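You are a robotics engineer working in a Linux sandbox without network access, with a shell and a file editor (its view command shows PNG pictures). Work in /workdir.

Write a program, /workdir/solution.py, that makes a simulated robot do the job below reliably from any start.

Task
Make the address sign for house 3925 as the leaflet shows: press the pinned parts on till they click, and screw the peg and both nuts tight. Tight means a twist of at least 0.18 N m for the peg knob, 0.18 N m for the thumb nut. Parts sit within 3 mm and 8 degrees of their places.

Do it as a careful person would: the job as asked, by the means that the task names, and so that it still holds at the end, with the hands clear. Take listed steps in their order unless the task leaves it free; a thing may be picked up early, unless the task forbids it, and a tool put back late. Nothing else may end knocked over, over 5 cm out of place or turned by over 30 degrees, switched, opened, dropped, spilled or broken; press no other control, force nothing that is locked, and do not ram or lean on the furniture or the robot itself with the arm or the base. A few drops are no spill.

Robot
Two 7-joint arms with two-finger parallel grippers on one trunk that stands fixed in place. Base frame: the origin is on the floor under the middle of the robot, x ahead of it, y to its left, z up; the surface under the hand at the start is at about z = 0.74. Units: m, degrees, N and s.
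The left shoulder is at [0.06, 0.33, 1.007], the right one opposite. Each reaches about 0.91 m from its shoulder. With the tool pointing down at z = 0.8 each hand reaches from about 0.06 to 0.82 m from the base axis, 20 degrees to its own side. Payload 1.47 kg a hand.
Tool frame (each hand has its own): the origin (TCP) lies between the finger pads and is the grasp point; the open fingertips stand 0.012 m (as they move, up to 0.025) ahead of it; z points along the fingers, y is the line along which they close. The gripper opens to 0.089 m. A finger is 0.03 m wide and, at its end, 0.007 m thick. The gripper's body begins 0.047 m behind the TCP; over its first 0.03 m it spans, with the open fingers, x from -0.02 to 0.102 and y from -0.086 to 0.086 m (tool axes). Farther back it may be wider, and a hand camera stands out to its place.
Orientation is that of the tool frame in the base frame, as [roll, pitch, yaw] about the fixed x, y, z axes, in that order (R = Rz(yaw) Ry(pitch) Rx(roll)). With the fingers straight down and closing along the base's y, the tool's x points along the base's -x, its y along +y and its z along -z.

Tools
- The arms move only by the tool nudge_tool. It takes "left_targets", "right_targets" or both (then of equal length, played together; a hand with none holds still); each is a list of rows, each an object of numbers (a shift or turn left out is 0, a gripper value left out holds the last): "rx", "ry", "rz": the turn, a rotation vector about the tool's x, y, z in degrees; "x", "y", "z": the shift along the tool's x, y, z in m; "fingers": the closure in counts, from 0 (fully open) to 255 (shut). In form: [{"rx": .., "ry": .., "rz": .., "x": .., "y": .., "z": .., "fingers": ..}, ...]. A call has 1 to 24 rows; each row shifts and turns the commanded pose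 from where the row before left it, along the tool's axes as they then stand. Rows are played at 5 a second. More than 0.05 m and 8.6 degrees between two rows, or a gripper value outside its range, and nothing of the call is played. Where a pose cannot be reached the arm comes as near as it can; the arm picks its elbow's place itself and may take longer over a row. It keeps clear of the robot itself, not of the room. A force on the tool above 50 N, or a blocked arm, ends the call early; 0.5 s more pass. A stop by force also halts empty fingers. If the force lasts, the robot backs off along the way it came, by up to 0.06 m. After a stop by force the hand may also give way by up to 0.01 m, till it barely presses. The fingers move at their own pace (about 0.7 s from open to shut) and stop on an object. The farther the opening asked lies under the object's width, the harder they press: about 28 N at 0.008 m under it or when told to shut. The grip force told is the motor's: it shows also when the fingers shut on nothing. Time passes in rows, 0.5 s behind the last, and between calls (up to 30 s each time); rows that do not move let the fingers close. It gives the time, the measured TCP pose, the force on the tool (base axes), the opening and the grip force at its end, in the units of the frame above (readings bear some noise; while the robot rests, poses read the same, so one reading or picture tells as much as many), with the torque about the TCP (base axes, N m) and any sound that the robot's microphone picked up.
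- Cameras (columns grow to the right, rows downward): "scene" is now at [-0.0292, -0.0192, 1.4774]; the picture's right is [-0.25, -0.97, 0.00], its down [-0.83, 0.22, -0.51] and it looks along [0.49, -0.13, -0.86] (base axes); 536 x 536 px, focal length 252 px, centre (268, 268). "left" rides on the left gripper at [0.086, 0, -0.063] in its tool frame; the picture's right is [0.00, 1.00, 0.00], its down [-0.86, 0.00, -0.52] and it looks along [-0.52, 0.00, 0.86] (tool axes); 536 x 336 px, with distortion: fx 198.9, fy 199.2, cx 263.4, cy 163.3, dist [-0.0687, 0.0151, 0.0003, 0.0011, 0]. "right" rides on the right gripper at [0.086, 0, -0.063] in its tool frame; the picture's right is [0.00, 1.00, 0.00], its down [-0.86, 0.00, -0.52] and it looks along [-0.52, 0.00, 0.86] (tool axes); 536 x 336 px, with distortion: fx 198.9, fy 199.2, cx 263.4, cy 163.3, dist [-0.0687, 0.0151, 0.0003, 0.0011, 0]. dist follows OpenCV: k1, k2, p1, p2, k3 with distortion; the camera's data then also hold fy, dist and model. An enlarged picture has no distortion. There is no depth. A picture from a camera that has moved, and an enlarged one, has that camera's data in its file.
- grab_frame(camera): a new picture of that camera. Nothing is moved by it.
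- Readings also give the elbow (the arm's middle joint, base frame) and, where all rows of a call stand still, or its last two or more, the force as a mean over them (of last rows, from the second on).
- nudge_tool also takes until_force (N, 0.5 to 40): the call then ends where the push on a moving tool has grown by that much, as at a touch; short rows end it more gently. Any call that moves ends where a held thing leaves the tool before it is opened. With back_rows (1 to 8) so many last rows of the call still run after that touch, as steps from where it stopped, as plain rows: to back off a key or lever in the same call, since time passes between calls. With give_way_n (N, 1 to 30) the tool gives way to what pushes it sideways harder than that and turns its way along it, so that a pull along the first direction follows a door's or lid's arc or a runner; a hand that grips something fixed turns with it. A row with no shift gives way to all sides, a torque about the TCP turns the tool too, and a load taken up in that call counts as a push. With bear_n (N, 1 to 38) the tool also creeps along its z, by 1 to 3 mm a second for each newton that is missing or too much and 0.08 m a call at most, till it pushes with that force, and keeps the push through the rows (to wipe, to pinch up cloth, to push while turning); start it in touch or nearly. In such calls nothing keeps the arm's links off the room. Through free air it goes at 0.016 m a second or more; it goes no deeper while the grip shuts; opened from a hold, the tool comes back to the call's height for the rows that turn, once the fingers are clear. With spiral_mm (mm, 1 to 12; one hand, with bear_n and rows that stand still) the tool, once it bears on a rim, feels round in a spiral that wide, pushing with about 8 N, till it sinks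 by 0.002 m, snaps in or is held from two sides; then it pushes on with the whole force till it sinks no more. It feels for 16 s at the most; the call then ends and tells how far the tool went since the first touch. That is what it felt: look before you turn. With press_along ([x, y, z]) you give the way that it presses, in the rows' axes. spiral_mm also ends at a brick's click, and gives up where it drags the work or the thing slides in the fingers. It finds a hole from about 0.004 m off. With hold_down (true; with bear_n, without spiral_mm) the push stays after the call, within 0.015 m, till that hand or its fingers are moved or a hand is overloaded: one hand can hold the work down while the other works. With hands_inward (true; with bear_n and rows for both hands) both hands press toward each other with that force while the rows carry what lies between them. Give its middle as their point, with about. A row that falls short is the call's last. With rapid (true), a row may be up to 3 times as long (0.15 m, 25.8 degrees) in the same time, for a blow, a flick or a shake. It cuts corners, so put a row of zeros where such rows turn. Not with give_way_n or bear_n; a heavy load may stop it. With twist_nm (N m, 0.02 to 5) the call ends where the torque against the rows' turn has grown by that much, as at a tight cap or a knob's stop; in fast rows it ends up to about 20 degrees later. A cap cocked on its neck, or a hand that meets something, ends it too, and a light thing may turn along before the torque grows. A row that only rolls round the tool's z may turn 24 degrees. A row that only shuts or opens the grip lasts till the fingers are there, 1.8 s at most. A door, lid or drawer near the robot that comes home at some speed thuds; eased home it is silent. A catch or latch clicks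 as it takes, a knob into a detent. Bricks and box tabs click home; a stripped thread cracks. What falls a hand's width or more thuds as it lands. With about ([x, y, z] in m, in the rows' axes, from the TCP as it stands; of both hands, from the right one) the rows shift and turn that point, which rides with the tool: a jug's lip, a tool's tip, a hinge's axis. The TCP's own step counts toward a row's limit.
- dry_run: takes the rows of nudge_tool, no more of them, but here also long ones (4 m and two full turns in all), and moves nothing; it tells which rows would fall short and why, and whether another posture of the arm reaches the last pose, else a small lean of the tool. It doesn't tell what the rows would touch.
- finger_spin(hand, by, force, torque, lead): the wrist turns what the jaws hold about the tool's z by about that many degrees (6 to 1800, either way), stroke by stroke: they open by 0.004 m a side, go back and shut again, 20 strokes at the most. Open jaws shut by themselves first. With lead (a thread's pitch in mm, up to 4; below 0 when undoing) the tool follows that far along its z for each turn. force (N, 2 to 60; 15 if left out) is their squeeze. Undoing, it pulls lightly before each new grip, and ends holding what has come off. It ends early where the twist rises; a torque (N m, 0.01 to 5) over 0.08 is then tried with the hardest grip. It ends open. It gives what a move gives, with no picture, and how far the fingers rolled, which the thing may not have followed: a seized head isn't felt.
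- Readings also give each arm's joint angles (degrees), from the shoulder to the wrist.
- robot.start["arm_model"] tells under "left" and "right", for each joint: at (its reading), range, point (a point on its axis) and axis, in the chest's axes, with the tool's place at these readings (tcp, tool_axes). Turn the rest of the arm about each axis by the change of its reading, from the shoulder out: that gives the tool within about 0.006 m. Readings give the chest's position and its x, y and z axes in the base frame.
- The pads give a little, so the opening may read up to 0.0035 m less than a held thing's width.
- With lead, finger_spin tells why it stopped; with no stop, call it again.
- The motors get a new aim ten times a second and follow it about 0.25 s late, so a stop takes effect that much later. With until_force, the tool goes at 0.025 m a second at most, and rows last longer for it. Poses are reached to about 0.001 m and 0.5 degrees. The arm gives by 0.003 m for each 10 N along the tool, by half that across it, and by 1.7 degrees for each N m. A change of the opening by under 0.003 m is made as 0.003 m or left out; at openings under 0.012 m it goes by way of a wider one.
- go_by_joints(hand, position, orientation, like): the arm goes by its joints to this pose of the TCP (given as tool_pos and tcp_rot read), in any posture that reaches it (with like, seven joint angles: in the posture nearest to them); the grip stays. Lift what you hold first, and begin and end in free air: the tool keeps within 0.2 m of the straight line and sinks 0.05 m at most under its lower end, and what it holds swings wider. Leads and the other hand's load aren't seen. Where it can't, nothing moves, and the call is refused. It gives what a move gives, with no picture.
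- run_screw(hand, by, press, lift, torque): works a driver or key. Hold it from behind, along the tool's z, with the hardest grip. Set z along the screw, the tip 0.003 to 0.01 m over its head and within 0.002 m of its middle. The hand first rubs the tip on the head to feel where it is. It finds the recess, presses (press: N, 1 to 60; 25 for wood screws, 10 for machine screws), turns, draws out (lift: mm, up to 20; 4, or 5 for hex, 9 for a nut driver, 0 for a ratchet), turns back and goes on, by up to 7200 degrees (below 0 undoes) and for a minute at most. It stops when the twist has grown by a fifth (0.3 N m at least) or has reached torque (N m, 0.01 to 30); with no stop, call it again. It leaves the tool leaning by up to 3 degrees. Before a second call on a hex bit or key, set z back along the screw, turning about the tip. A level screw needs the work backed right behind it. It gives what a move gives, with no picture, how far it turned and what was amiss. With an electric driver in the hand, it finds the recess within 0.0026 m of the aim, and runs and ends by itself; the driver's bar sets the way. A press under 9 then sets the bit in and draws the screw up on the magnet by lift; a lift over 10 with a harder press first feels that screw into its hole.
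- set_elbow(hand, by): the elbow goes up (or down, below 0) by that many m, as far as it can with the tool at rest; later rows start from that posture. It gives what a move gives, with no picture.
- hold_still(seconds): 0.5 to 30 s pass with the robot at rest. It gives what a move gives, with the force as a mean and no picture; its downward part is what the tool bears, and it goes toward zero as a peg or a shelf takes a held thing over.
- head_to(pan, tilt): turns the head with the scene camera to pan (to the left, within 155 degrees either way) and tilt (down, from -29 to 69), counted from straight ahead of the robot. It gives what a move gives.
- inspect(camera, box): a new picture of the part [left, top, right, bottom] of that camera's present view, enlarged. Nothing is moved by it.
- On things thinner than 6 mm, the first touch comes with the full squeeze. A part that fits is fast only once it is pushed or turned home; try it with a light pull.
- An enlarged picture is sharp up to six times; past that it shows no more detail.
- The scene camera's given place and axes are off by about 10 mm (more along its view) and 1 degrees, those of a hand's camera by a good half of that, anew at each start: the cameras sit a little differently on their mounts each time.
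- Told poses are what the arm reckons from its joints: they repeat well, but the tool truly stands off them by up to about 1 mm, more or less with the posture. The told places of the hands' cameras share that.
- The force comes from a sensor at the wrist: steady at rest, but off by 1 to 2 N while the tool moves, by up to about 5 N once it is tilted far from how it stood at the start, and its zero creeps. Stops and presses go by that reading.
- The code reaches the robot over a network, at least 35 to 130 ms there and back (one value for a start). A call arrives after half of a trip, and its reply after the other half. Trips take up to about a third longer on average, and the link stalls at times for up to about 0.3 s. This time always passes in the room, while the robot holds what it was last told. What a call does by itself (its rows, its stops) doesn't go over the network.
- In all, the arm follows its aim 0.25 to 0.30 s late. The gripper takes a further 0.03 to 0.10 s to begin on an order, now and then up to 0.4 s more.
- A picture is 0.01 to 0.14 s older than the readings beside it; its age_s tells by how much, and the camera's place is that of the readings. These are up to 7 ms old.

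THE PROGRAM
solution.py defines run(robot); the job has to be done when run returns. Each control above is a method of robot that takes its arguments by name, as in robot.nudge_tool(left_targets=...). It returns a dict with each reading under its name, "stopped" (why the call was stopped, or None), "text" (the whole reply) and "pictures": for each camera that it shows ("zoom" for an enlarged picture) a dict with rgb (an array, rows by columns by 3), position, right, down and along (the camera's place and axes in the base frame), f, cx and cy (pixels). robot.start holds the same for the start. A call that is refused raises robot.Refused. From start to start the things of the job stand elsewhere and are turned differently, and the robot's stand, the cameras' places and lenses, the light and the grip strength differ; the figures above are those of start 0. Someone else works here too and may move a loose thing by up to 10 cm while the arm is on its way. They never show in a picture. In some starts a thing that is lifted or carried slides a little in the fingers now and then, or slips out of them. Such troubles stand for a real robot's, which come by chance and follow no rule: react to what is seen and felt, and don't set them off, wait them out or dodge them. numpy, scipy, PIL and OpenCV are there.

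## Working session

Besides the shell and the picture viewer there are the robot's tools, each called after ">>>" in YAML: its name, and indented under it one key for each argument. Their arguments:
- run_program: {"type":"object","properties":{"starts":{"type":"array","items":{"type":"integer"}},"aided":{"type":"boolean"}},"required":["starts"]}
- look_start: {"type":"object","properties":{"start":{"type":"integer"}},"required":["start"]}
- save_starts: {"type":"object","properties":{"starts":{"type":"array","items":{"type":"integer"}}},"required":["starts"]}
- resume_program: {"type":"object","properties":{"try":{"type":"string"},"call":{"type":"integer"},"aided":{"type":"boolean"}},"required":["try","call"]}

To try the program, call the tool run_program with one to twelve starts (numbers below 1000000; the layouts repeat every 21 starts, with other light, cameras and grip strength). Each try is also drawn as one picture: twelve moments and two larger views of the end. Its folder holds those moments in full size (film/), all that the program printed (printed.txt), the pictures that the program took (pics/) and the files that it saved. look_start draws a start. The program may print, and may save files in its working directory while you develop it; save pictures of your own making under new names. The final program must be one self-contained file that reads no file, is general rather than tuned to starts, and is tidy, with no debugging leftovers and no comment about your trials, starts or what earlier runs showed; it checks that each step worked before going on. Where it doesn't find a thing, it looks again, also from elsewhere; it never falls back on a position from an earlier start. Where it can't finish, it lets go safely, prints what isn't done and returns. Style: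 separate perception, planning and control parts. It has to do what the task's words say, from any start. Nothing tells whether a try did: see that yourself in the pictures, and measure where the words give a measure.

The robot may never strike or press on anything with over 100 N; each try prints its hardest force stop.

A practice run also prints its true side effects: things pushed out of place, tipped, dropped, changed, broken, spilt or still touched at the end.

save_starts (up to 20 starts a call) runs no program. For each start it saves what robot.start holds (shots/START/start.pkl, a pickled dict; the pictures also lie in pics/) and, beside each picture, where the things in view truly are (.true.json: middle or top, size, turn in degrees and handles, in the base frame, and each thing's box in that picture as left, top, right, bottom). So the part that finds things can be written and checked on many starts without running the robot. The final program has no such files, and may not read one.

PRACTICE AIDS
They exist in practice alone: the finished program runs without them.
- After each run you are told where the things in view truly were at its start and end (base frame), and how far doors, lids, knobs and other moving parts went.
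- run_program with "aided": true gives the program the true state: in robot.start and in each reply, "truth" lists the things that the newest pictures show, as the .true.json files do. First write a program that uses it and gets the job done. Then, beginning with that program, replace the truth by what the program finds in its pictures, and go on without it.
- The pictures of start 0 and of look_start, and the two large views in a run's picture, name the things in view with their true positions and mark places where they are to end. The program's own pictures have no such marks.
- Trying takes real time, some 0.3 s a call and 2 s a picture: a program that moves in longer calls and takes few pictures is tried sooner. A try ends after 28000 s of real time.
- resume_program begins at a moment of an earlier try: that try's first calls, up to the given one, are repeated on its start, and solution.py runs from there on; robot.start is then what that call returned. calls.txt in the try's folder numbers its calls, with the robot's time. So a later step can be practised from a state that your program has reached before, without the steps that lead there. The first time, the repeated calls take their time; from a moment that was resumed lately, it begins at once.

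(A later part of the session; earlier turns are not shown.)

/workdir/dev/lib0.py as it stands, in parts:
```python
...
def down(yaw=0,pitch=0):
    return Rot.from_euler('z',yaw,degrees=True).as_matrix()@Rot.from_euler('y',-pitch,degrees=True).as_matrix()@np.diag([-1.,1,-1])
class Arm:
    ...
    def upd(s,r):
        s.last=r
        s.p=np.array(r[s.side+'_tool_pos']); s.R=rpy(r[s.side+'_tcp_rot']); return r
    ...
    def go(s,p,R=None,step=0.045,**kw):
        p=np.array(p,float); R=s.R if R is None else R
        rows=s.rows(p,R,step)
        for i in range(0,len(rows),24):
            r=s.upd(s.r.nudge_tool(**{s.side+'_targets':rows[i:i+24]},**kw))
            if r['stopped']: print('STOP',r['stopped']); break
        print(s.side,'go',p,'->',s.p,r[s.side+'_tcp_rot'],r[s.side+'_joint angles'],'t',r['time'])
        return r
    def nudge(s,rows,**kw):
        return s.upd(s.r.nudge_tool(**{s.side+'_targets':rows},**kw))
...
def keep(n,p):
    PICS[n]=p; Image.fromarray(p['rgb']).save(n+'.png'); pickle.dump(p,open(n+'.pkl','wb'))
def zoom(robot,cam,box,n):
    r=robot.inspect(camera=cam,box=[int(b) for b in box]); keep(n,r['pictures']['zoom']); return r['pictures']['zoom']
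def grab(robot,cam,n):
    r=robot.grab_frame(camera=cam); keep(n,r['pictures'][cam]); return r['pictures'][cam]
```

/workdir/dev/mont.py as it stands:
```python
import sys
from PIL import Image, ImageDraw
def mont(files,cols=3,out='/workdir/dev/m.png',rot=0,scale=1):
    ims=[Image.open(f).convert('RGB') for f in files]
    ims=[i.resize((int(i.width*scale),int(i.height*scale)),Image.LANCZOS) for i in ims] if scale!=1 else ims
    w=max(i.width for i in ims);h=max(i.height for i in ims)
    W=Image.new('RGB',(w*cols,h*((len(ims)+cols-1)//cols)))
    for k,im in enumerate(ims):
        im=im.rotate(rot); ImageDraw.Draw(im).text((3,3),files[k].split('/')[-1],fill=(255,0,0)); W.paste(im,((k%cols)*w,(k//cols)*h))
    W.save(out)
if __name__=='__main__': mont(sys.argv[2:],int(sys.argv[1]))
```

View /workdir/dev/m.png

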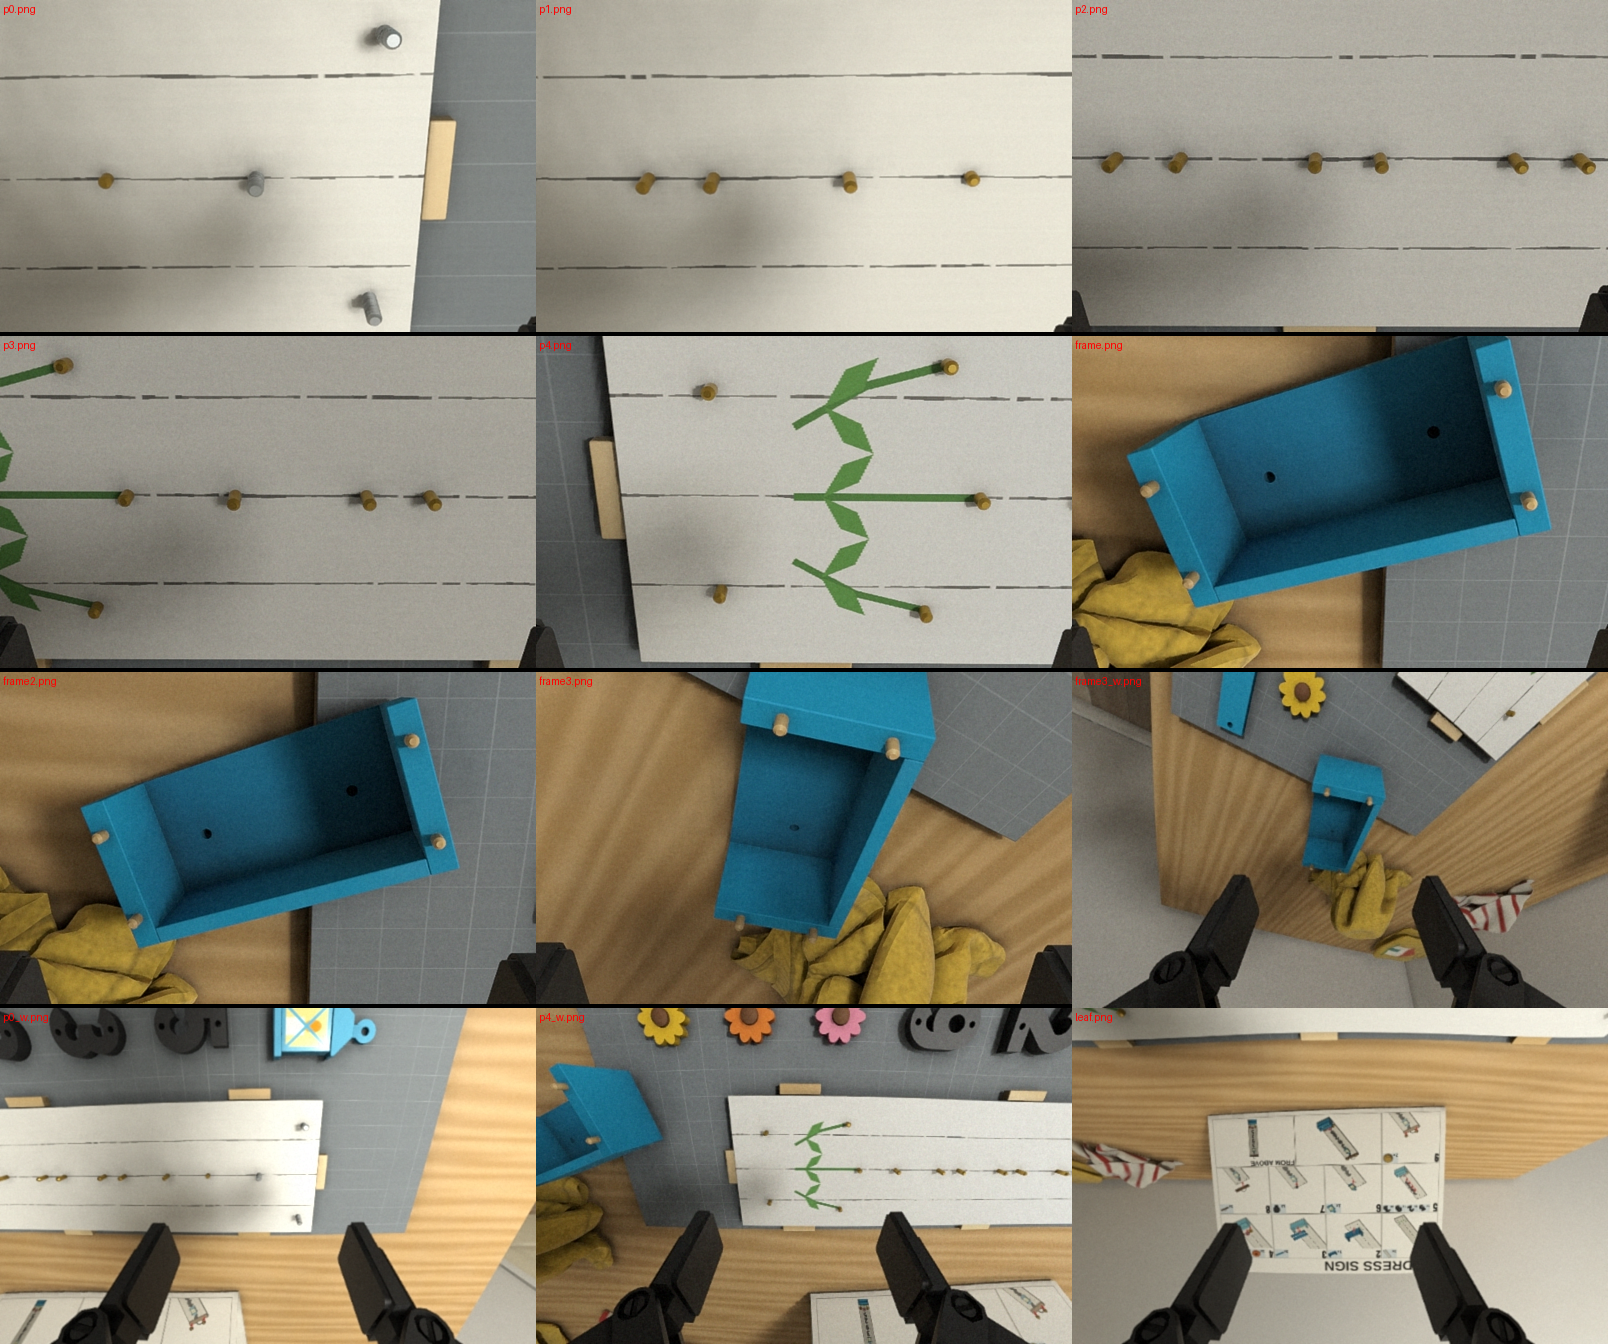

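```bash
cd /workdir; cat > dev/lib1.py <<'E'
def proj(p,X):
    d=np.array(X)-p['position']; z=d@p['along']; x=d@p['right']/z; y=d@p['down']/z
    if 'dist' in p:
        k=p['dist']; r2=x*x+y*y; g=1+k[0]*r2+k[1]*r2*r2; x,y=x*g,y*g
    return p['cx']+p['f']*x,p['cy']+p.get('fy',p['f'])*y
def settle(A):
    r=A.upd(A.r.hold_still(seconds=0.5)); return r
def view(robot,A,X,n,R,dist=0.17,w=0.15):
    ax=R@np.array([-0.5176,0,0.8557])
    cam=np.array(X)-ax*dist
    A.go(cam-R@np.array([0.086,0,-0.063]),R)
    p0=A.p.copy(); r=settle(A); print('   settle',(A.p-p0).round(4))
    u,v=263,163; h=w/2/dist*199
    p=zoom(robot,A.side,[u-h,v-h*0.62,u+h,v+h*0.62],n)
    p['q']=r[A.side+'_joint angles']; p['tcp']=r[A.side+'_tool_pos']; p['rot']=r[A.side+'_tcp_rot']; keep(n,p)
def tilt(yaw,pitch,roll=0):
    return down(yaw,pitch)@Rot.from_euler('x',roll,degrees=True).as_matrix()
E
cat dev/lib0.py dev/lib1.py > solution.py; cat >> solution.py <<'E'
def run(robot):
    L=Arm(robot,'left'); Rr=Arm(robot,'right')
    Rr.go([0.35,-0.45,1.07])
    k=0
    for (y,yaw,pitch,roll,d) in [(0.08,0,-20,0,.22),(0.08,0,10,0,.24),(0.08,45,-10,0,.22),(0.08,90,-20,0,.22),(0.08,90,15,0,.24),(0.08,0,-10,20,.22),(0.08,0,-10,-20,.22),(0.08,-45,-10,0,.22),(0.08,-90,-10,0,.22),(0.08,-90,15,0,.24),(0.0,-90,0,0,.22),(0.0,0,0,0,.22),(-0.08,0,0,0,.22),(0.05,0,0,0,.3)]:
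        view(robot,L,[0.625,y,0.77],f'L{k}',tilt(yaw,pitch,roll),d,0.28); k+=1
    L.go([0.4,0.35,1.05],down(0,0))
    k=0
    for (y,yaw,pitch,roll,d) in [(-0.3,0,-20,0,.22),(-0.3,0,10,0,.24),(-0.3,45,-10,0,.22),(-0.3,90,-20,0,.22),(-0.3,90,15,0,.24),(-0.3,0,-10,20,.22),(-0.3,0,-10,-20,.22),(-0.3,-45,-10,0,.22),(-0.3,-90,-10,0,.22),(-0.3,-90,15,0,.24),(-0.2,-90,0,0,.22),(-0.2,0,0,0,.22),(-0.1,0,0,0,.22),(0.0,0,0,0,.22),(-0.25,0,0,0,.3)]:
        view(robot,Rr,[0.625,y,0.77],f'R{k}',tilt(yaw,pitch,roll),d,0.28); k+=1
    Rr.go([0.45,-0.3,0.95],down(0,0)); settle(Rr)
    for d in [0.0002,0.0002,0.0002,0.0005,0.0005,-0.0005,-0.0002,-0.0002,0.001,-0.001,0.002,-0.002]:
        p0=Rr.p.copy(); Rr.nudge([dict(y=d)]); p1=Rr.p.copy(); settle(Rr); print('small',d,(p1-p0).round(4),(Rr.p-p0).round(4))
    for f in [0,40,80,120,160,200,230,255,200,160,120,80,0]:
        r=Rr.nudge([dict(fingers=f)]); print('fingers',f,r['right_finger_gap'],r['right_grip_force'],r['time'],Rr.p)
    print(robot.dry_run(right_targets=[dict(x=-0.3),dict(x=-0.3)])['text'])
    print(robot.dry_run(right_targets=[dict(rz=100),dict(rz=100),dict(rz=100)]))
E
```

```text
(no output)
```

>>> run_program:
  starts: [0]

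```text
start 0: the program ran to its end; ended at 136 s after 130 calls; force stops 0; side effects: none; picture: runs/006_start0/film.png
truly, at the start (base frame, m): lantern ornament middle [0.49, 0.179, 0.765], turned -90.0 degrees; hanger batten middle [0.411, 0.17, 0.76], turned -180.0 degrees; planter frame middle [0.582, -0.593, 0.784], turned 18.0 degrees; planter slat middle [0.409, -0.24, 0.759], turned -22.0 degrees; planter slat middle [0.424, -0.478, 0.759], turned 3.0 degrees; digit five middle [0.486, 0.06, 0.76], turned -90.0 degrees; digit three middle [0.486, -0.037, 0.76], turned -90.0 degrees; digit two middle [0.485, -0.134, 0.76], turned -90.0 degrees; digit nine middle [0.485, -0.231, 0.76], turned -90.0 degrees; wooden daisy middle [0.482, -0.325, 0.762], turned -90.0 degrees; wooden daisy middle [0.482, -0.405, 0.762], turned -90.0 degrees; wooden daisy middle [0.482, -0.485, 0.762], turned -90.0 degrees; peg knob middle [0.393, 0.05, 0.771], turned -49.0 degrees; thumb nut middle [0.419, -0.066, 0.764], turned 73.0 degrees; thumb nut middle [0.354, -0.032, 0.752], turned -54.0 degrees; project board middle [0.54, -0.13, 0.751], turned -90.0 degrees
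truly, at the end (base frame, m): lantern ornament middle [0.49, 0.179, 0.765], turned -90.0 degrees; hanger batten middle [0.411, 0.17, 0.76], turned -180.0 degrees; planter frame middle [0.582, -0.593, 0.784], turned 18.0 degrees; planter slat middle [0.409, -0.24, 0.759], turned -22.0 degrees; planter slat middle [0.424, -0.478, 0.759], turned 3.0 degrees; digit five middle [0.486, 0.06, 0.76], turned -90.0 degrees; digit three middle [0.486, -0.037, 0.76], turned -90.0 degrees; digit two middle [0.485, -0.134, 0.76], turned -90.0 degrees; digit nine middle [0.485, -0.231, 0.76], turned -90.0 degrees; wooden daisy middle [0.482, -0.325, 0.762], turned -90.0 degrees; wooden daisy middle [0.482, -0.405, 0.762], turned -90.0 degrees; wooden daisy middle [0.482, -0.485, 0.762], turned -90.0 degrees; peg knob middle [0.393, 0.05, 0.771], turned -49.0 degrees; thumb nut middle [0.419, -0.066, 0.764], turned 73.0 degrees; thumb nut middle [0.354, -0.032, 0.752], turned -54.0 degrees; project board middle [0.54, -0.13, 0.751], turned -90.0 degrees
6248 -0.1725  0.8955] [-179.9, 0.0, 90.2] [144.4, -83.6, -76.2, 88.4, -83.7, 103.9, -36.0] t 82.7
   settle [-0.0001  0.      0.0001]
right go [ 0.597128 -0.2       0.895254] -> [ 0.5975 -0.1993  0.8957] [179.8, 0.1, 179.9] [137.4, -87.3, -72.6, 97.6, -84.8, 106.6, -123.7] t 87.1
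   settle [ 0.0001  0.     -0.0001]
right go [ 0.597128 -0.1       0.895254] -> [ 0.5973 -0.1013  0.8947] [-179.7, -0.1, 179.9] [151.9, -84.6, -75.2, 88.8, -84.8, 105.1, -117.8] t 89.7
   settle [-0.0007  0.0012 -0.0001]
right go [0.597128 0.       0.895254] -> [ 5.977e-01 -2.000e-04  8.950e-01] [-179.7, -0.1, 179.9] [169.2, -82.5, -77.9, 74.1, -85.9, 103.9, -115.3] t 92.3
   settle [-0.0008  0.      0.0004]
right go [ 0.55572 -0.25     0.96371] -> [ 0.557  -0.2491  0.9626] [179.9, -0.2, -179.9] [129.5, -85.2, -63.8, 102.9, -78.4, 114.2, -124.0] t 96.3
   settle [0.     0.     0.0001]
right go [ 0.45 -0.3   0.95] -> [ 0.449  -0.2999  0.9504] [179.8, 0.3, 179.9] [110.9, -93.5, -57.7, 127.0, -72.2, 117.2, -118.6] t 99.0
small 0.0002 [-0.0002 -0.0008  0.    ] [-0.0002 -0.0007  0.    ]
small 0.0002 [0. 0. 0.] [0. 0. 0.]
small 0.0002 [0. 0. 0.] [0. 0. 0.]
small 0.0005 [ 0.0001  0.0008 -0.0002] [ 0.0001  0.0007 -0.0002]
small 0.0005 [0. 0. 0.] [0. 0. 0.]
small -0.0005 [0. 0. 0.] [0. 0. 0.]
small -0.0002 [0. 0. 0.] [0. 0. 0.]
small -0.0002 [0. 0. 0.] [0. 0. 0.]
small 0.001 [0. 0. 0.] [0. 0. 0.]
small -0.001 [0. 0. 0.] [0. 0. 0.]
small 0.002 [-0.0008  0.0016  0.0001] [-0.0007  0.0014  0.0001]
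small -0.002 [ 0.0009 -0.0014  0.    ] [ 0.0008 -0.0013  0.    ]
fingers 0 0.0888 0.1 123.6 [ 0.4495 -0.2998  0.9504]
fingers 40 0.0748 0.0 124.6 [ 0.4495 -0.2998  0.9504]
fingers 80 0.0608 0.0 125.6 [ 0.4495 -0.2998  0.9504]
fingers 120 0.0467 0.1 126.6 [ 0.4495 -0.2998  0.9504]
fingers 160 0.0328 0.1 127.6 [ 0.4495 -0.2998  0.9504]
fingers 200 0.0188 0.0 128.6 [ 0.4495 -0.2998  0.9504]
fingers 230 0.008 0.1 129.6 [ 0.4495 -0.2998  0.9504]
fingers 255 0.0 21.4 130.6 [ 0.4495 -0.2998  0.9504]
fingers 200 0.0188 0.0 131.8 [ 0.4495 -0.2998  0.9504]
fingers 160 0.0328 0.0 132.8 [ 0.4495 -0.2998  0.9504]
fingers 120 0.0467 0.0 133.8 [ 0.4495 -0.2998  0.9504]
fingers 80 0.0608 0.1 134.8 [ 0.4495 -0.2998  0.9504]
fingers 0 0.0888 0.1 135.8 [ 0.4495 -0.2998  0.9504]
right hand would fall short: row 2 (row 2: the arm is stretched; short by 0.295 m and 0.0 degrees; no clear posture reaches the last pose from here)
{'stopped': None, 'text': 'every row is in reach', 'every row is in reach': '', 'pictures': {}}
```

```bash
cd /workdir/runs/006_start0; cut -c1-170 printed.txt | sed 's/  */ /g' | head -64
```

```text
right go [ 0.35 -0.45 1.07] -> [ 0.3504 -0.4493 1.0697] [-180.0, 0.0, -180.0] [58.3, -61.5, -44.8, 125.6, -39.5, 103.3, -157.8] t 2.4
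left go [0.64164828 0.08 0.89723304] -> [0.6358 0.0803 0.9024] [180.0, -19.2, 179.9] [20.2, 64.6, 1.8, 26.1, 5.4, 107.2, -158.1] t 4.3
 settle [-0.0005 -0.0002 -0.0015]
left go [0.56263476 0.08 0.90356758] -> [0.5627 0.0804 0.9044] [179.9, 10.0, -179.7] [31.5, 15.1, -3.9, 111.2, -5.4, 45.1, -148.3] t 7.3
 settle [ 0. -0.0009 -0.0001]
left go [0.6209706 0.0759706 0.89819103] -> [0.6212 0.0761 0.8976] [-180.0, -10.1, -135.2] [24.9, 35.5, -5.4, 78.6, 13.0, 70.8, -119.7] t 10.7
 settle [-0.0002 0. 0. ]
left go [0.625 0.09664828 0.89723304] -> [0.6245 0.0964 0.897 ] [179.8, -19.9, -89.6] [25.5, 27.3, -10.8, 95.0, 29.4, 56.0, -89.8] t 13.9
 settle [0.0003 0.0002 0.0004]
left go [0.625 0.0062309 0.89762383] -> [0.625 0.0062 0.8985] [-179.8, 14.7, -89.8] [43.2, 50.8, -17.9, 54.5, 1.1, 83.7, -59.2] t 17.0
 settle [ 0.0001 0.0003 -0.0007]
left go [0.61798987 0.12283939 0.89075205] -> [0.6179 0.1226 0.8913] [-160.2, -10.0, 179.7] [8.4, 31.9, 5.6, 87.1, 20.2, 67.4, -174.1] t 21.4
 settle [0.0001 0.0002 0.0001]
left go [0.61798987 0.03716061 0.89075205] -> [0.6181 0.0377 0.8917] [160.1, -9.7, -179.8] [33.5, 67.1, -4.2, 24.1, -8.5, 107.3, -151.5] t 24.4
 settle [-0.0011 -0.0003 -0.0014]
left go [0.6209706 0.0840294 0.89819103] -> [0.6216 0.0818 0.8978] [179.9, -10.1, 135.0] [-10.3, 62.4, 72.6, 65.2, -57.1, 97.4, -175.1] t 28.5
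 settle [0.0001 0.0002 0.0001]
left go [0.625 0.08569843 0.89819103] -> [0.6228 0.0838 0.8984] [-179.9, -9.8, 129.7] [-11.2, 82.0, 103.5, 64.6, -87.5, 115.4, -175.5] t 31.6
 settle [-0.0001 0. -0.0001]
left go [0.625 0.1537691 0.89762383] -> [0.6227 0.0838 0.8982] [-179.9, -9.9, 129.7] [-11.2, 81.9, 103.5, 64.6, -87.5, 115.4, -175.5] t 33.9
 settle [0. 0. 0.]
left go [0.625 0.027872 0.895254] -> [0.6227 0.0838 0.8982] [-179.9, -9.9, 129.7] [-11.2, 81.9, 103.5, 64.6, -87.5, 115.4, -175.5] t 36.0
 settle [0. 0. 0.]
left go [0.597128 0. 0.895254] -> [5.970e-01 6.000e-04 8.958e-01] [179.9, -0.2, -179.8] [-10.5, 85.0, 105.4, 74.4, -89.1, 106.3, -115.1] t 39.6
 settle [ 0. -0.0001 -0.0002]
left go [ 0.597128 -0.08 0.895254] -> [ 0.598 -0.0786 0.8952] [-179.9, 0.0, -179.9] [6.1, 82.9, 103.3, 56.0, -91.4, 104.8, -117.2] t 42.8
 settle [0.0002 0.0003 0.0001]
left go [0.55572 0.05 0.96371] -> [0.5545 0.0482 0.9633] [-179.9, 0.0, -179.9] [-20.4, 81.9, 112.6, 86.8, -82.6, 112.7, -110.5] t 46.5
 settle [0. 0. 0.0001]
left go [0.4 0.35 1.05] -> [0.4012 0.3498 1.0499] [-179.9, 0.0, -179.9] [-66.4, 92.9, 140.6, 119.9, -61.7, 133.8, -116.1] t 50.9
right go [ 0.64164828 -0.3 0.89723304] -> [ 0.6418 -0.2999 0.8984] [179.8, -20.0, 179.9] [152.7, -61.5, -114.7, 58.0, -44.9, 104.9, -155.9] t 53.2
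 settle [ 0.0003 0.0002 -0.0006]
right go [ 0.56263476 -0.3 0.90356758] -> [ 0.5627 -0.3001 0.9032] [-179.5, 10.0, -180.0] [105.2, -41.5, -90.8, 121.8, -53.9, 58.7, -139.4] t 56.1
 settle [ 0.0001 -0.0001 0. ]
right go [ 0.6209706 -0.3040294 0.89819103] -> [ 0.6135 -0.3038 0.8997] [-179.4, -7.5, -140.3] [133.8, -86.3, -71.8, 89.5, -86.2, 115.7, -175.3] t 60.2
 settle [0.0001 0. 0. ]
right go [ 0.625 -0.28335172 0.89723304] -> [ 0.6136 -0.3038 0.8997] [-179.4, -7.5, -140.3] [133.8, -86.3, -71.8, 89.5, -86.2, 115.7, -175.3] t 62.4
 settle [0. 0. 0.]
right go [ 0.625 -0.3737691 0.89762383] -> [ 0.6136 -0.3038 0.8997] [-179.4, -7.5, -140.3] [133.8, -86.3, -71.8, 89.5, -86.2, 115.7, -175.3] t 64.6
 settle [0. 0. 0.]
right go [ 0.61798987 -0.25716061 0.89075205] -> [ 0.617 -0.2578 0.8909] [-159.5, -9.9, 179.8] [150.0, -79.2, -81.0, 78.2, -88.0, 122.6, -134.4] t 67.8
 settle [ 0. 0. -0.0002]
right go [ 0.61798987 -0.34283939 0.89075205] -> [ 0.619 -0.343 0.8903] [159.9, -10.1, -179.8] [126.7, -96.9, -65.5, 82.1, -76.8, 111.5, -144.0] t 71.1
 settle [ 0. 0.0004 -0.0001]
right go [ 0.6209706 -0.2959706 0.89819103] -> [ 0.6205 -0.296 0.8976] [-179.7, -9.8, 134.5] [131.8, -88.8, -70.9, 86.2, -79.7, 110.2, -92.8] t 74.3
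 settle [0. 0.0004 0.0003]
right go [ 0.625 -0.29430157 0.89819103] -> [ 0.6254 -0.2951 0.8987] [-180.0, -10.2, 90.2] [126.1, -91.3, -70.5, 94.2, -81.9, 102.8, -47.9] t 77.5
 settle [0.0002 0. 0. ]
right go [ 0.625 -0.2262309 0.89762383] -> [ 0.6256 -0.2275 0.8969] [179.9, 15.2, 89.5] [145.2, -78.3, -80.2, 87.5, -87.9, 112.3, -37.4] t 80.2
 settle [-0.0005 0.0015 0.0001]
right go [ 0.625 -0.172128 0.895254] -> [ 0.6248 -0.1725 0.8955] [-179.9, 0.0, 90.2] [144.4, -83.6, -76.2, 88.4, -83.7, 103.9, -36.0] t 82.7
 settle [-0.0001 0. 0.0001]
right go [ 0.597128 -0.2 0.895254] -> [ 0.5975 -0.1993 0.8957] [179.8, 0.1, 179.9] [137.4, -87.3, -72.6, 97.6, -84.8, 106.6, -123.7] t 87.1
 settle [ 0.0001 0. -0.0001]
right go [ 0.597128 -0.1 0.895254] -> [ 0.5973 -0.1013 0.8947] [-179.7, -0.1, 179.9] [151.9, -84.6, -75.2, 88.8, -84.8, 105.1, -117.8] t 89.7
 settle [-0.0007 0.0012 -0.0001]
right go [0.597128 0. 0.895254] -> [ 5.977e-01 -2.000e-04 8.950e-01] [-179.7, -0.1, 179.9] [169.2, -82.5, -77.9, 74.1, -85.9, 103.9, -115.3] t 92.3
 settle [-0.0008 0. 0.0004]
right go [ 0.55572 -0.25 0.96371] -> [ 0.557 -0.2491 0.9626] [179.9, -0.2, -179.9] [129.5, -85.2, -63.8, 102.9, -78.4, 114.2, -124.0] t 96.3
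 settle [0. 0. 0.0001]
right go [ 0.45 -0.3 0.95] -> [ 0.449 -0.2999 0.9504] [179.8, 0.3, 179.9] [110.9, -93.5, -57.7, 127.0, -72.2, 117.2, -118.6] t 99.0
small 0.0002 [-0.0002 -0.0008 0. ] [-0.0002 -0.0007 0. ]
small 0.0002 [0. 0. 0.] [0. 0. 0.]
small 0.0002 [0. 0. 0.] [0. 0. 0.]
```

```bash
cd /workdir; cat > dev/ba0.py <<'E'
import numpy as np, cv2, pickle, glob, sys
from scipy.optimize import least_squares
from scipy.spatial.transform import Rotation as Rot
np.set_printoptions(precision=4,suppress=True,linewidth=150)
def brass(rgb):
    f=cv2.GaussianBlur(rgb.astype(np.float32),(0,0),0.7)
    w=np.percentile(f.reshape(-1,3),70,axis=0); f=f/w
    s=(f[...,0]-f[...,2])/(f[...,0]+f[...,2]+0.05)
    m=(s>0.22)&(f[...,0]>f[...,1]*0.98)
    n,l,st,c=cv2.connectedComponentsWithStats(m.astype(np.uint8))
    return [(c[i],st[i,4]) for i in range(1,n) if 40<st[i,4]<400 and st[i,0]>1 and st[i,1]>1 and st[i,0]+st[i,2]<rgb.shape[1]-1 and st[i,1]+st[i,3]<rgb.shape[0]-1]
def axes(p): return np.array([p['right'],p['down'],p['along']]).T
def ray(p,uv,z):
    d=axes(p)@np.array([(uv[0]-p['cx'])/p['f'],(uv[1]-p['cy'])/p['f'],1]); return p['position']+d*(z-p['position'][2])/d[2]
if __name__=='__main__':
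  for n in ['L11','L12','R11','R1','R12']:
    p=pickle.load(open(f'runs/006_start0/{n}.pkl','rb'))
    print(n,p['f'],p['cx'],p['cy'],sorted([tuple((ray(p,c,0.77)[:2]-[0.625,-0.125]).round(4).tolist()) for c,a in brass(p['rgb'])],key=lambda t:t[1]))
E
python3 dev/ba0.py; cd runs/006_start0;  python3 ../../dev/mont.py 3 L1.png L4.png L11.png R1.png R9.png R10.png
```

```text
L11 405.1 270.7 167.6 [(0.0053, -0.0124), (0.0051, 0.0125), (0.0047, 0.0644), (0.0046, 0.0893), (0.004, 0.1412), (0.0019, 0.1871)]
L12 405.1 270.7 167.6 [(0.0052, -0.0863), (0.0051, -0.0615), (0.0045, -0.0095), (0.0044, 0.0154), (0.0038, 0.0674), (0.0036, 0.0924), (0.0032, 0.1444)]
R11 405.1 270.7 167.6 [(0.0682, -0.2242), (0.0431, -0.1859), (-0.0537, -0.1858), (-0.0052, -0.169), (-0.0039, -0.1288), (-0.0034, -0.0788), (-0.0033, -0.0547), (-0.0031, -0.0046), (-0.0029, 0.0195)]
R1 443.2 270.8 167.8 [(0.0339, -0.2683), (-0.045, -0.268), (0.0427, -0.1872), (-0.0537, -0.1868), (-0.0053, -0.1701), (-0.0034, -0.129), (-0.003, -0.079), (-0.0028, -0.055)]
R12 405.1 270.7 167.6 [(-0.0043, -0.0792), (-0.0041, -0.0551), (-0.0039, -0.005), (-0.0818, -0.0018), (-0.0037, 0.0189), (-0.0033, 0.0692), (-0.0033, 0.0931), (-0.0028, 0.1435)]
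```

View /workdir/dev/m.png

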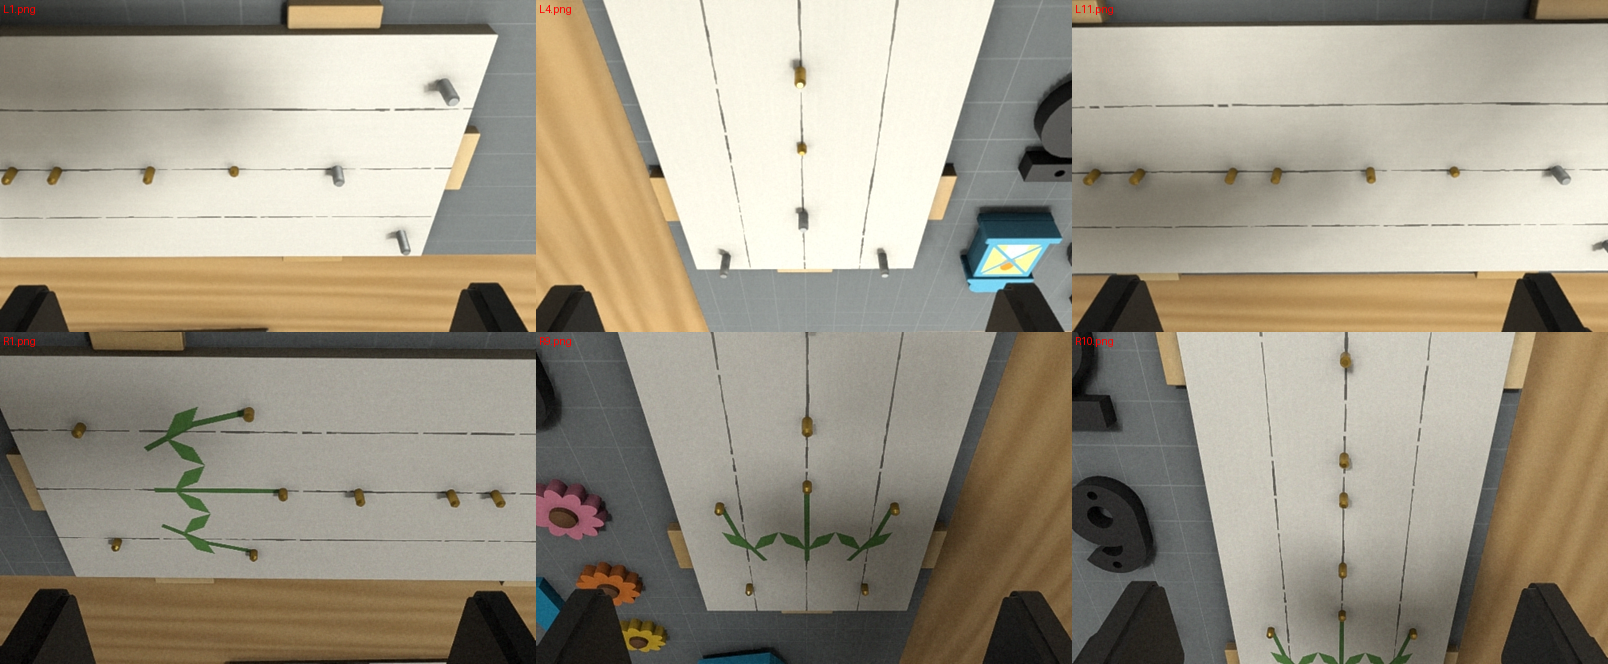

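```bash
cd /workdir; cat > dev/ba1.py <<'E'
from ba0 import *
P0=np.array([[-.04,-.27],[.04,-.27],[-.049,-.187],[.049,-.187],[0,-.17],[0,-.13],[0,-.08],[0,-.055],[0,-.005],[0,.02],[0,.07],[0,.095],[0,.145],[0,.19]])
P0=np.c_[P0+[0.625,-0.125],np.full(len(P0),0.77)]
obs=[];pics=[]
for f in sorted(glob.glob('runs/006_start0/[LR]*.pkl')):
    p=pickle.load(open(f,'rb')); p['s']=0 if '/L' in f else 1; p['n']=f.split('/')[-1]; pics.append(p)
    for c,a in brass(p['rgb']):
        X=ray(p,c,0.77); d=np.linalg.norm(P0[:,:2]-X[:2],axis=1)
        if d.min()<0.011: obs.append((len(pics)-1,d.argmin(),c))
def res(x,usef=1):
    P=x[:42].reshape(-1,3); out=[]
    for i,j,c in obs:
        p=pics[i]; k=x[42+7*p['s']:49+7*p['s']]; A=axes(p)
        d=Rot.from_rotvec(k[3:6]).as_matrix().T@(A.T@(P[j]-p['position'])-k[:3])
        f=p['f']*(1+k[6]*usef)
        out+=[p['cx']-.5+f*d[0]/d[2]-c[0],p['cy']-.5+f*d[1]/d[2]-c[1]]
    return np.array(out)
for usef in (0,1):
    s=least_squares(res,np.r_[P0.ravel(),np.zeros(14)],loss='soft_l1',f_scale=0.5,x_scale=0.001,args=(usef,))
    print('rms',np.sqrt(np.mean(s.fun**2)),np.median(abs(s.fun)),len(obs)); print((s.x[:42].reshape(-1,3)-[.625,-.125,0.755])*1000); print(s.x[42:].reshape(2,7)*1000)
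r=s.fun.reshape(-1,2)
for i,p in enumerate(pics):
    m=[k for k,o in enumerate(obs) if o[0]==i]
    if m: print(p['n'],len(m),r[m].mean(0).round(2),r[m].std(0).round(2))
E
python3 dev/ba1.py
```

```text
rms 0.30943324503220926 0.18182738314668256 160
[[ -40.0416 -269.0681   14.9804]
 [  39.9108 -268.8362   15.2422]
 [ -49.1582 -186.9064   14.8983]
 [  48.7828 -186.8328   14.7693]
 [  -0.2184 -169.8704   14.8222]
 [  -0.1851 -128.7275   16.5941]
 [  -0.231   -78.7504   16.5373]
 [  -0.3073  -54.7695   16.6289]
 [  -0.2866   -4.7399   16.5331]
 [  -0.2101   19.279    16.466 ]
 [  -0.2183   69.2219   16.3198]
 [  -0.0969   93.1831   16.2678]
 [   0.1113  143.1075   16.0686]
 [   0.1034  188.2183   13.2269]]
[[  3.7106  -3.5792   5.2648  -3.3152  -6.4756   8.0379 -43.4853]
 [ -0.54     1.5435   0.9227  -7.7368   2.0413  -6.0455 -23.3997]]
rms 0.3054464209100889 0.17610447036521748 160
[[ -40.0371 -269.079    14.9446]
 [  39.9173 -268.8318   15.21  ]
 [ -49.1556 -186.9012   14.8876]
 [  48.7754 -186.8273   14.759 ]
 [  -0.217  -169.8668   14.814 ]
 [  -0.1811 -128.7291   16.5813]
 [  -0.225   -78.7574   16.5235]
 [  -0.2954  -54.7743   16.6022]
 [  -0.266    -4.7536   16.4929]
 [  -0.2019   19.2835   16.4524]
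 [  -0.1573   69.2348   16.2306]
 [  -0.0496   93.1539   16.152 ]
 [   0.1351  143.1044   15.985 ]
 [   0.1085  188.2143   13.2051]]
[[ 4.1218 -3.6543  3.2067 -3.6172 -8.2731  7.9045 10.4759]
 [-0.5244  1.5258  0.6212 -7.7936  1.9756 -6.0316  1.4867]]
L0.pkl 4 [-0.23  0.42] [0.13 0.08]
L1.pkl 4 [0.24 0.17] [0.18 0.1 ]
L10.pkl 3 [-0.14 -0.04] [0.11 0.13]
L11.pkl 6 [-0.13 -0.45] [0.13 0.13]
L12.pkl 7 [-0.01 -0.32] [0.13 0.1 ]
L13.pkl 4 [0.34 0.03] [0.25 0.09]
L2.pkl 3 [ 0.11 -0.11] [0.15 0.34]
L3.pkl 2 [0.   0.65] [0.05 0.27]
L4.pkl 2 [0.62 0.64] [0.17 0.76]
L5.pkl 4 [0.19 0.29] [0.28 0.06]
L6.pkl 3 [-0.18  0.31] [0.28 0.16]
L7.pkl 4 [-0.13 -0.27] [0.08 0.14]
L8.pkl 3 [-0.17 -0.03] [0.03 0.15]
L9.pkl 3 [-0.1   0.02] [0.11 0.07]
R0.pkl 8 [ 0.06 -0.09] [0.32 0.17]
R1.pkl 8 [0.05 0.12] [0.2  0.18]
R10.pkl 7 [ 0.18 -0.42] [0.14 0.49]
R11.pkl 8 [-0.36  0.15] [0.19 0.12]
R12.pkl 7 [-0.13  0.37] [0.4  0.11]
R13.pkl 6 [-0.31  0.08] [0.26 0.29]
R14.pkl 8 [0.07 0.14] [0.12 0.05]
R2.pkl 7 [ 0.11 -0.15] [0.04 0.11]
R3.pkl 7 [ 0.07 -0.26] [0.07 0.16]
R4.pkl 7 [ 0.07 -0.28] [0.1  0.18]
R5.pkl 8 [-0.13  0.27] [0.18 0.14]
R6.pkl 9 [-0.    0.12] [0.16 0.14]
R7.pkl 7 [-0.04 -0.41] [0.29 0.34]
R8.pkl 6 [-0.09 -0.11] [0.12 0.26]
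R9.pkl 5 [0.33 0.05] [0.13 0.2 ]
```

```bash
cd /workdir; cat > dev/lib2.py <<'E'
from scipy.optimize import least_squares
class Chain:
    def __init__(s,start,side):
        m=start['arm_model'][side]; C=np.array(start['chest axes']).T; c=np.array(start['chest position'])
        s.at=np.array(m['at']); s.lim=np.array(m['range']); s.pts=np.array(m['point'])@C.T+c
        s.ax=np.array(m['axis'])@C.T; s.ax/=np.linalg.norm(s.ax,axis=1)[:,None]
        s.p0=C@np.array(m['tcp'])+c; s.R0=C@np.array(m['tool_axes']).T
    def fk(s,q):
        Rs=Rot.from_rotvec(s.ax*np.radians(np.array(q)-s.at)[:,None]).as_matrix()
        R=np.eye(3); t=np.zeros(3); P=[];A=[]
        for Ri,p,a in zip(Rs,s.pts,s.ax):
            P.append(R@p+t);A.append(R@a)
            t=t+R@(p-Ri@p); R=R@Ri
        return R@s.p0+t,R@s.R0,np.array(P),np.array(A)
    def ik(s,p,R,q0,iters=60):
        q=np.array(q0,float); W=np.array([1,1,.05,1,1,1,1.])
        for i in range(iters):
            t,Rc,P,A=s.fk(q)
            e=np.r_[p-t,0.3*Rot.from_matrix(R@Rc.T).as_rotvec()]
            if np.linalg.norm(e)<2e-4: break
            J=np.r_[np.cross(A,t-P).T,0.3*A.T]*W
            d=W*(J.T@np.linalg.solve(J@J.T+1e-4*np.eye(6),e))
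            q=np.clip(q+np.degrees(d)*min(1,0.4/abs(d).max()),s.lim[:,0]+2,s.lim[:,1]-2)
        return q,np.linalg.norm(e)
    def solve(s,p,R):
        d=p-s.pts[0]; j1=np.degrees(np.arctan2(d[1],d[0]))*s.ax[0,2]
        best=None
        for j7 in (-120,0,120):
            q,e=s.ik(p,R,[j1,15,0,100,0,70,j7])
            if e<1e-3 and (best is None or abs(q[2])+abs(q[4])<abs(best[2])+abs(best[4])): best=q
        return best
def goj(A,p,R):
    if not hasattr(A,'ch'): A.ch=Chain(A.r.start,A.side)
    p=np.array(p,float); q=A.ch.solve(p,R)
    kw={} if q is None else dict(like=[float(v) for v in q])
    try: r=A.upd(A.r.go_by_joints(hand=A.side,position=[float(v) for v in p],orientation=[float(v) for v in Rot.from_matrix(R).as_euler('xyz',degrees=True)],**kw))
    except A.r.Refused as e: print('refused',e); return None
    print(A.side,'goj',p.round(4),(A.p-p).round(4),None if q is None else q.round(),r[A.side+'_joint angles'],r['time'],r['stopped']); return r
def cnt(w): return int(round(np.clip((0.0888-w)/0.000351,0,255)))
def lookat(A,X,fwd,dist,up=(0,0,1)):
    "camera looks along fwd at X; the picture's down is `up` (camera under the fingers when up=+z)"
    a=np.array(fwd,float); a/=np.linalg.norm(a); d=np.array(up,float); d-=a*(a@d); d/=np.linalg.norm(d); r=np.cross(d,a)
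    M=np.array([[0,1,0],[-.8557,0,-.5176],[-.5176,0,.8557]]).T
    R=Rot.from_matrix(np.array([r,d,a]).T@M.T).as_matrix()
    return goj(A,np.array(X)-a*dist-R@np.array([0.086,0,-0.063]),R)
def zc(robot,cam,n,h=45,u=263,v=163): return zoom(robot,cam,[u-h,v-h*.62,u+h,v+h*.62],n)
E
cat dev/lib0.py dev/lib1.py dev/lib2.py > solution.py; cat >> solution.py <<'E'
def run(robot):
    np.set_printoptions(suppress=True)
    L=Arm(robot,'left'); Rr=Arm(robot,'right')
    goj(Rr,[0.35,-0.45,1.05],down(-90))
    goj(L,[0.62,0.245,0.85],down(90))
    for w in (0.0888,0.07,0.055,0.04,0.027,0.012,0.0):
        L.nudge([dict(fingers=cnt(w))]); L.go([0.62,0.245,0.787])
        r=L.nudge([dict(z=0.002)]*15,until_force=2); p=L.p.copy(); f=r['left_contact_force']; r2=settle(L)
        print('touch',w,r['left_finger_gap'],p,f,L.p,r2['left_contact_force'],r['stopped'])
        L.nudge([dict(z=-0.02)])
    print(r['text'])
    goj(L,[0.5,0.1,0.95],down(90))
    for k,(y,d) in enumerate([(0.1,.16),(0.0,.16),(-0.3,.16),(-0.39,.16)]):
        A=L if y>-0.1 else Rr
        if k==2: goj(L,[0.4,0.4,1.0],down(90))
        lookat(A,[0.625,y,0.77],[0.9,0,-0.42],0.2,up=(0,0,-1)) if 0 else lookat(A,[0.625,y,0.77],[0.9,0,-0.5],0.22)
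        settle(A); zc(robot,A.side,f'side{k}',60); grab(robot,A.side,f'side{k}w')
    goj(L,[0.5,0.05,1.0],down(90))
    lookat(Rr,[0.5,0.05,1.03],[0,1,0],0.3,up=(0,0,-1)); settle(Rr)
    for w in (0.0888,0.05,0.027,0):
        L.nudge([dict(fingers=cnt(w))]*4); p=zc(robot,'right',f'g{int(w*1000)}',100); zoom(robot,'left',[130,170,400,336],f'own{int(w*1000)}')
    goj(L,[0.5,0.05,1.0],down(180)); zc(robot,'right','gs',130); print(L.p)
E
```

```text
(no output)
```

>>> run_program:
  starts: [0]

```text
start 0: the program ran to its end; ended at 81 s after 72 calls; force stops 0; side effects: none; picture: runs/007_start0/film.png
truly, at the start (base frame, m): lantern ornament middle [0.49, 0.179, 0.765], turned -90.0 degrees; hanger batten middle [0.411, 0.17, 0.76], turned -180.0 degrees; planter frame middle [0.582, -0.593, 0.784], turned 18.0 degrees; planter slat middle [0.409, -0.24, 0.759], turned -22.0 degrees; planter slat middle [0.424, -0.478, 0.759], turned 3.0 degrees; digit five middle [0.486, 0.06, 0.76], turned -90.0 degrees; digit three middle [0.486, -0.037, 0.76], turned -90.0 degrees; digit two middle [0.485, -0.134, 0.76], turned -90.0 degrees; digit nine middle [0.485, -0.231, 0.76], turned -90.0 degrees; wooden daisy middle [0.482, -0.325, 0.762], turned -90.0 degrees; wooden daisy middle [0.482, -0.405, 0.762], turned -90.0 degrees; wooden daisy middle [0.482, -0.485, 0.762], turned -90.0 degrees; peg knob middle [0.393, 0.05, 0.771], turned -49.0 degrees; thumb nut middle [0.419, -0.066, 0.764], turned 73.0 degrees; thumb nut middle [0.354, -0.032, 0.752], turned -54.0 degrees; project board middle [0.54, -0.13, 0.751], turned -90.0 degrees
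truly, at the end (base frame, m): lantern ornament middle [0.49, 0.179, 0.765], turned -90.0 degrees; hanger batten middle [0.411, 0.17, 0.76], turned -180.0 degrees; planter frame middle [0.582, -0.593, 0.784], turned 18.0 degrees; planter slat middle [0.409, -0.24, 0.759], turned -22.0 degrees; planter slat middle [0.424, -0.478, 0.759], turned 3.0 degrees; digit five middle [0.486, 0.06, 0.76], turned -90.0 degrees; digit three middle [0.486, -0.037, 0.76], turned -90.0 degrees; digit two middle [0.485, -0.134, 0.76], turned -90.0 degrees; digit nine middle [0.485, -0.231, 0.76], turned -90.0 degrees; wooden daisy middle [0.482, -0.325, 0.762], turned -90.0 degrees; wooden daisy middle [0.482, -0.405, 0.762], turned -90.0 degrees; wooden daisy middle [0.482, -0.485, 0.762], turned -90.0 degrees; peg knob middle [0.393, 0.05, 0.771], turned -49.0 degrees; thumb nut middle [0.419, -0.066, 0.764], turned 73.0 degrees; thumb nut middle [0.354, -0.032, 0.752], turned -54.0 degrees; project board middle [0.54, -0.13, 0.751], turned -90.0 degrees
1.8, 43.9, -80.1] t 40.7
touch 0.0 0.0 [0.6196 0.2457 0.7797] [0.3, -0.3, 0.5] [0.6197 0.2457 0.7797] [0.4, -0.2, 0.1] stopped in row 6 (left hand): the force on the tool changed by as much as was asked; the commanded pose now lies on the row's line, as far along as the tool got
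time: 42.4
left_tool_pos: [0.6196, 0.2457, 0.7797]
left_tcp_rot: [179.7, 0.0, -89.8]
left_contact_force: [0.3, -0.3, 0.5]
left_moment: [0.05, 0.07, 0.0]
left_finger_gap: 0.0
left_grip_force: 22.8
left_joint angles: [6.3, 32.6, 2.5, 104.7, -1.9, 43.0, -80.0]
left_elbow: [0.26, 0.3059, 1.226]
right_tool_pos: [0.3504, -0.4501, 1.0498]
right_tcp_rot: [180.0, -0.1, 90.1]
right_contact_force: [0.0, 0.0, 0.1]
right_moment: [0.0, 0.0, -0.01]
right_finger_gap: 0.0888
right_grip_force: 0.0
right_joint angles: [-24.4, -32.4, 1.4, 132.8, 0.8, 79.6, -113.4]
right_elbow: [-0.0421, -0.282, 1.2829]
left joints allow a turn about the tool's z of: [130.0, -290.0]
chest position: [0.0, -0.0001, 1.0069]
chest axes: [[1.0, 0.0, 0.0], [0.0, 1.0, 0.0], [0.0, 0.0, 1.0]]
head pan, tilt: [-14.8, 59.3]
stopped in row 6 (left hand): the force on the tool changed by as much as was asked; the commanded pose now lies on the row's line, as far along as the tool got
left goj [0.5  0.1  0.95] [-0.0002  0.     -0.0002] [ 28.   6.  -0. 113.  -0.  61. -62.] [26.9, 5.8, 0.9, 113.0, -0.6, 61.0, -61.9] 45.5 None
left goj [0.5386 0.1    0.8649] [-0.0004  0.0001 -0.0002] [  25.    9.   -0.  133.  -49.   16. -109.] [24.7, 9.0, 0.7, 132.9, -49.0, 16.5, -110.0] 47.3 None
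left goj [0.5386 0.     0.8649] [ 0.0004 -0.0005 -0.0003] [  37.   17.   -0.  120.  -46.   25. -104.] [35.4, 17.6, 1.7, 119.8, -45.8, 25.3, -103.9] 49.9 None
left goj [0.4 0.4 1. ] [-0.0004 -0.0001 -0.0002] [ -12.  -25.   -0.  136.   -0.   69. -102.] [-10.3, -25.3, -1.0, 135.9, -0.6, 69.3, -100.9] 53.0 None
right goj [ 0.5386 -0.3     0.8649] [ 0.0001 -0.0005 -0.0002] [   1.    0.   -0.  149.  -21.    1. -159.] [-6.1, 0.4, 6.3, 149.1, -22.9, 0.8, -157.0] 55.4 None
right goj [ 0.5386 -0.39    0.8649] [ 0.0003 -0.0004  0.0002] [ -3.   1.   0. 147.  34.   2. 144.] [-0.7, 0.9, -2.2, 147.4, 33.6, 2.3, 143.9] 63.5 None
left goj [0.5  0.05 1.  ] [ 0.0001  0.0012 -0.0001] [ 33.   9.  -0. 101.  -0.  70. -58.] [32.6, 8.8, -0.2, 100.7, -0.1, 70.6, -57.6] 67.3 None
refused it found no way there; nothing moved
left goj [0.5  0.05 1.  ] [ 0.      0.0004 -0.0001] [ 32.   9.  -0. 101.  -0.  70.  32.] [36.6, 8.9, -4.5, 100.7, 0.9, 70.6, 31.7] 80.5 None
[0.5    0.0504 0.9999]
```

```bash
cd /workdir/runs/007_start0; cut -c1-220 printed.txt | sed 's/  */ /g' | grep -v '^left go ' | head -20;  python3 ../../dev/mont.py 3 side?.png g88.png g50.png g27.png g0.png gs.png own50.png own27.png own0.png
```

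```text
right goj [ 0.35 -0.45 1.05] [ 0.0003 0. -0.0001] [ -22. -33. 0. 133. 0. 80. -112.] [-24.5, -32.5, 1.5, 132.9, 0.8, 79.5, -113.4] 2.8 None
left goj [0.62 0.245 0.85 ] [-0.0001 -0.0002 -0.0001] [ 9. 26. -0. 103. 0. 52. -81.] [7.7, 25.5, 1.0, 102.9, -0.3, 51.6, -80.9] 4.9 None
touch 0.0888 0.0888 [0.6198 0.2455 0.7677] [-0.3, -0.1, 0.2] [0.6198 0.2455 0.7677] [-0.3, -0.3, -0.1] stopped in row 12 (left hand): the force on the tool changed by as much as was asked; the commanded pose now lies on 
touch 0.07 0.07 [0.6208 0.2446 0.7742] [0.0, -0.3, 0.2] [0.6198 0.2448 0.7741] [-0.3, -0.7, -0.1] stopped in row 9 (left hand): the force on the tool changed by as much as was asked; the commanded pose now lies on the ro
touch 0.055 0.056 [0.6207 0.2447 0.7773] [-0.2, -0.1, 0.5] [0.6206 0.2447 0.7773] [-0.5, 0.0, 0.2] stopped in row 7 (left hand): the force on the tool changed by as much as was asked; the commanded pose now lies on the r
touch 0.04 0.0408 [0.6195 0.2453 0.7796] [0.0, -0.3, 0.3] [0.6195 0.2453 0.7796] [-0.1, -0.4, 0.3] stopped in row 6 (left hand): the force on the tool changed by as much as was asked; the commanded pose now lies on the r
touch 0.027 0.0281 [0.6207 0.245 0.7806] [-0.5, -0.3, 0.4] [0.6208 0.245 0.7806] [-0.1, -0.4, -0.1] stopped in row 6 (left hand): the force on the tool changed by as much as was asked; the commanded pose now lies on th
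touch 0.012 0.0128 [0.6209 0.2439 0.7806] [-0.5, -0.2, 0.6] [0.6209 0.2439 0.7806] [-0.3, -0.1, 0.2] stopped in row 5 (left hand): the force on the tool changed by as much as was asked; the commanded pose now lies on the
touch 0.0 0.0 [0.6196 0.2457 0.7797] [0.3, -0.3, 0.5] [0.6197 0.2457 0.7797] [0.4, -0.2, 0.1] stopped in row 6 (left hand): the force on the tool changed by as much as was asked; the commanded pose now lies on the row's 
time: 42.4
left_tool_pos: [0.6196, 0.2457, 0.7797]
left_tcp_rot: [179.7, 0.0, -89.8]
left_contact_force: [0.3, -0.3, 0.5]
left_moment: [0.05, 0.07, 0.0]
left_finger_gap: 0.0
left_grip_force: 22.8
left_joint angles: [6.3, 32.6, 2.5, 104.7, -1.9, 43.0, -80.0]
left_elbow: [0.26, 0.3059, 1.226]
right_tool_pos: [0.3504, -0.4501, 1.0498]
right_tcp_rot: [180.0, -0.1, 90.1]
```

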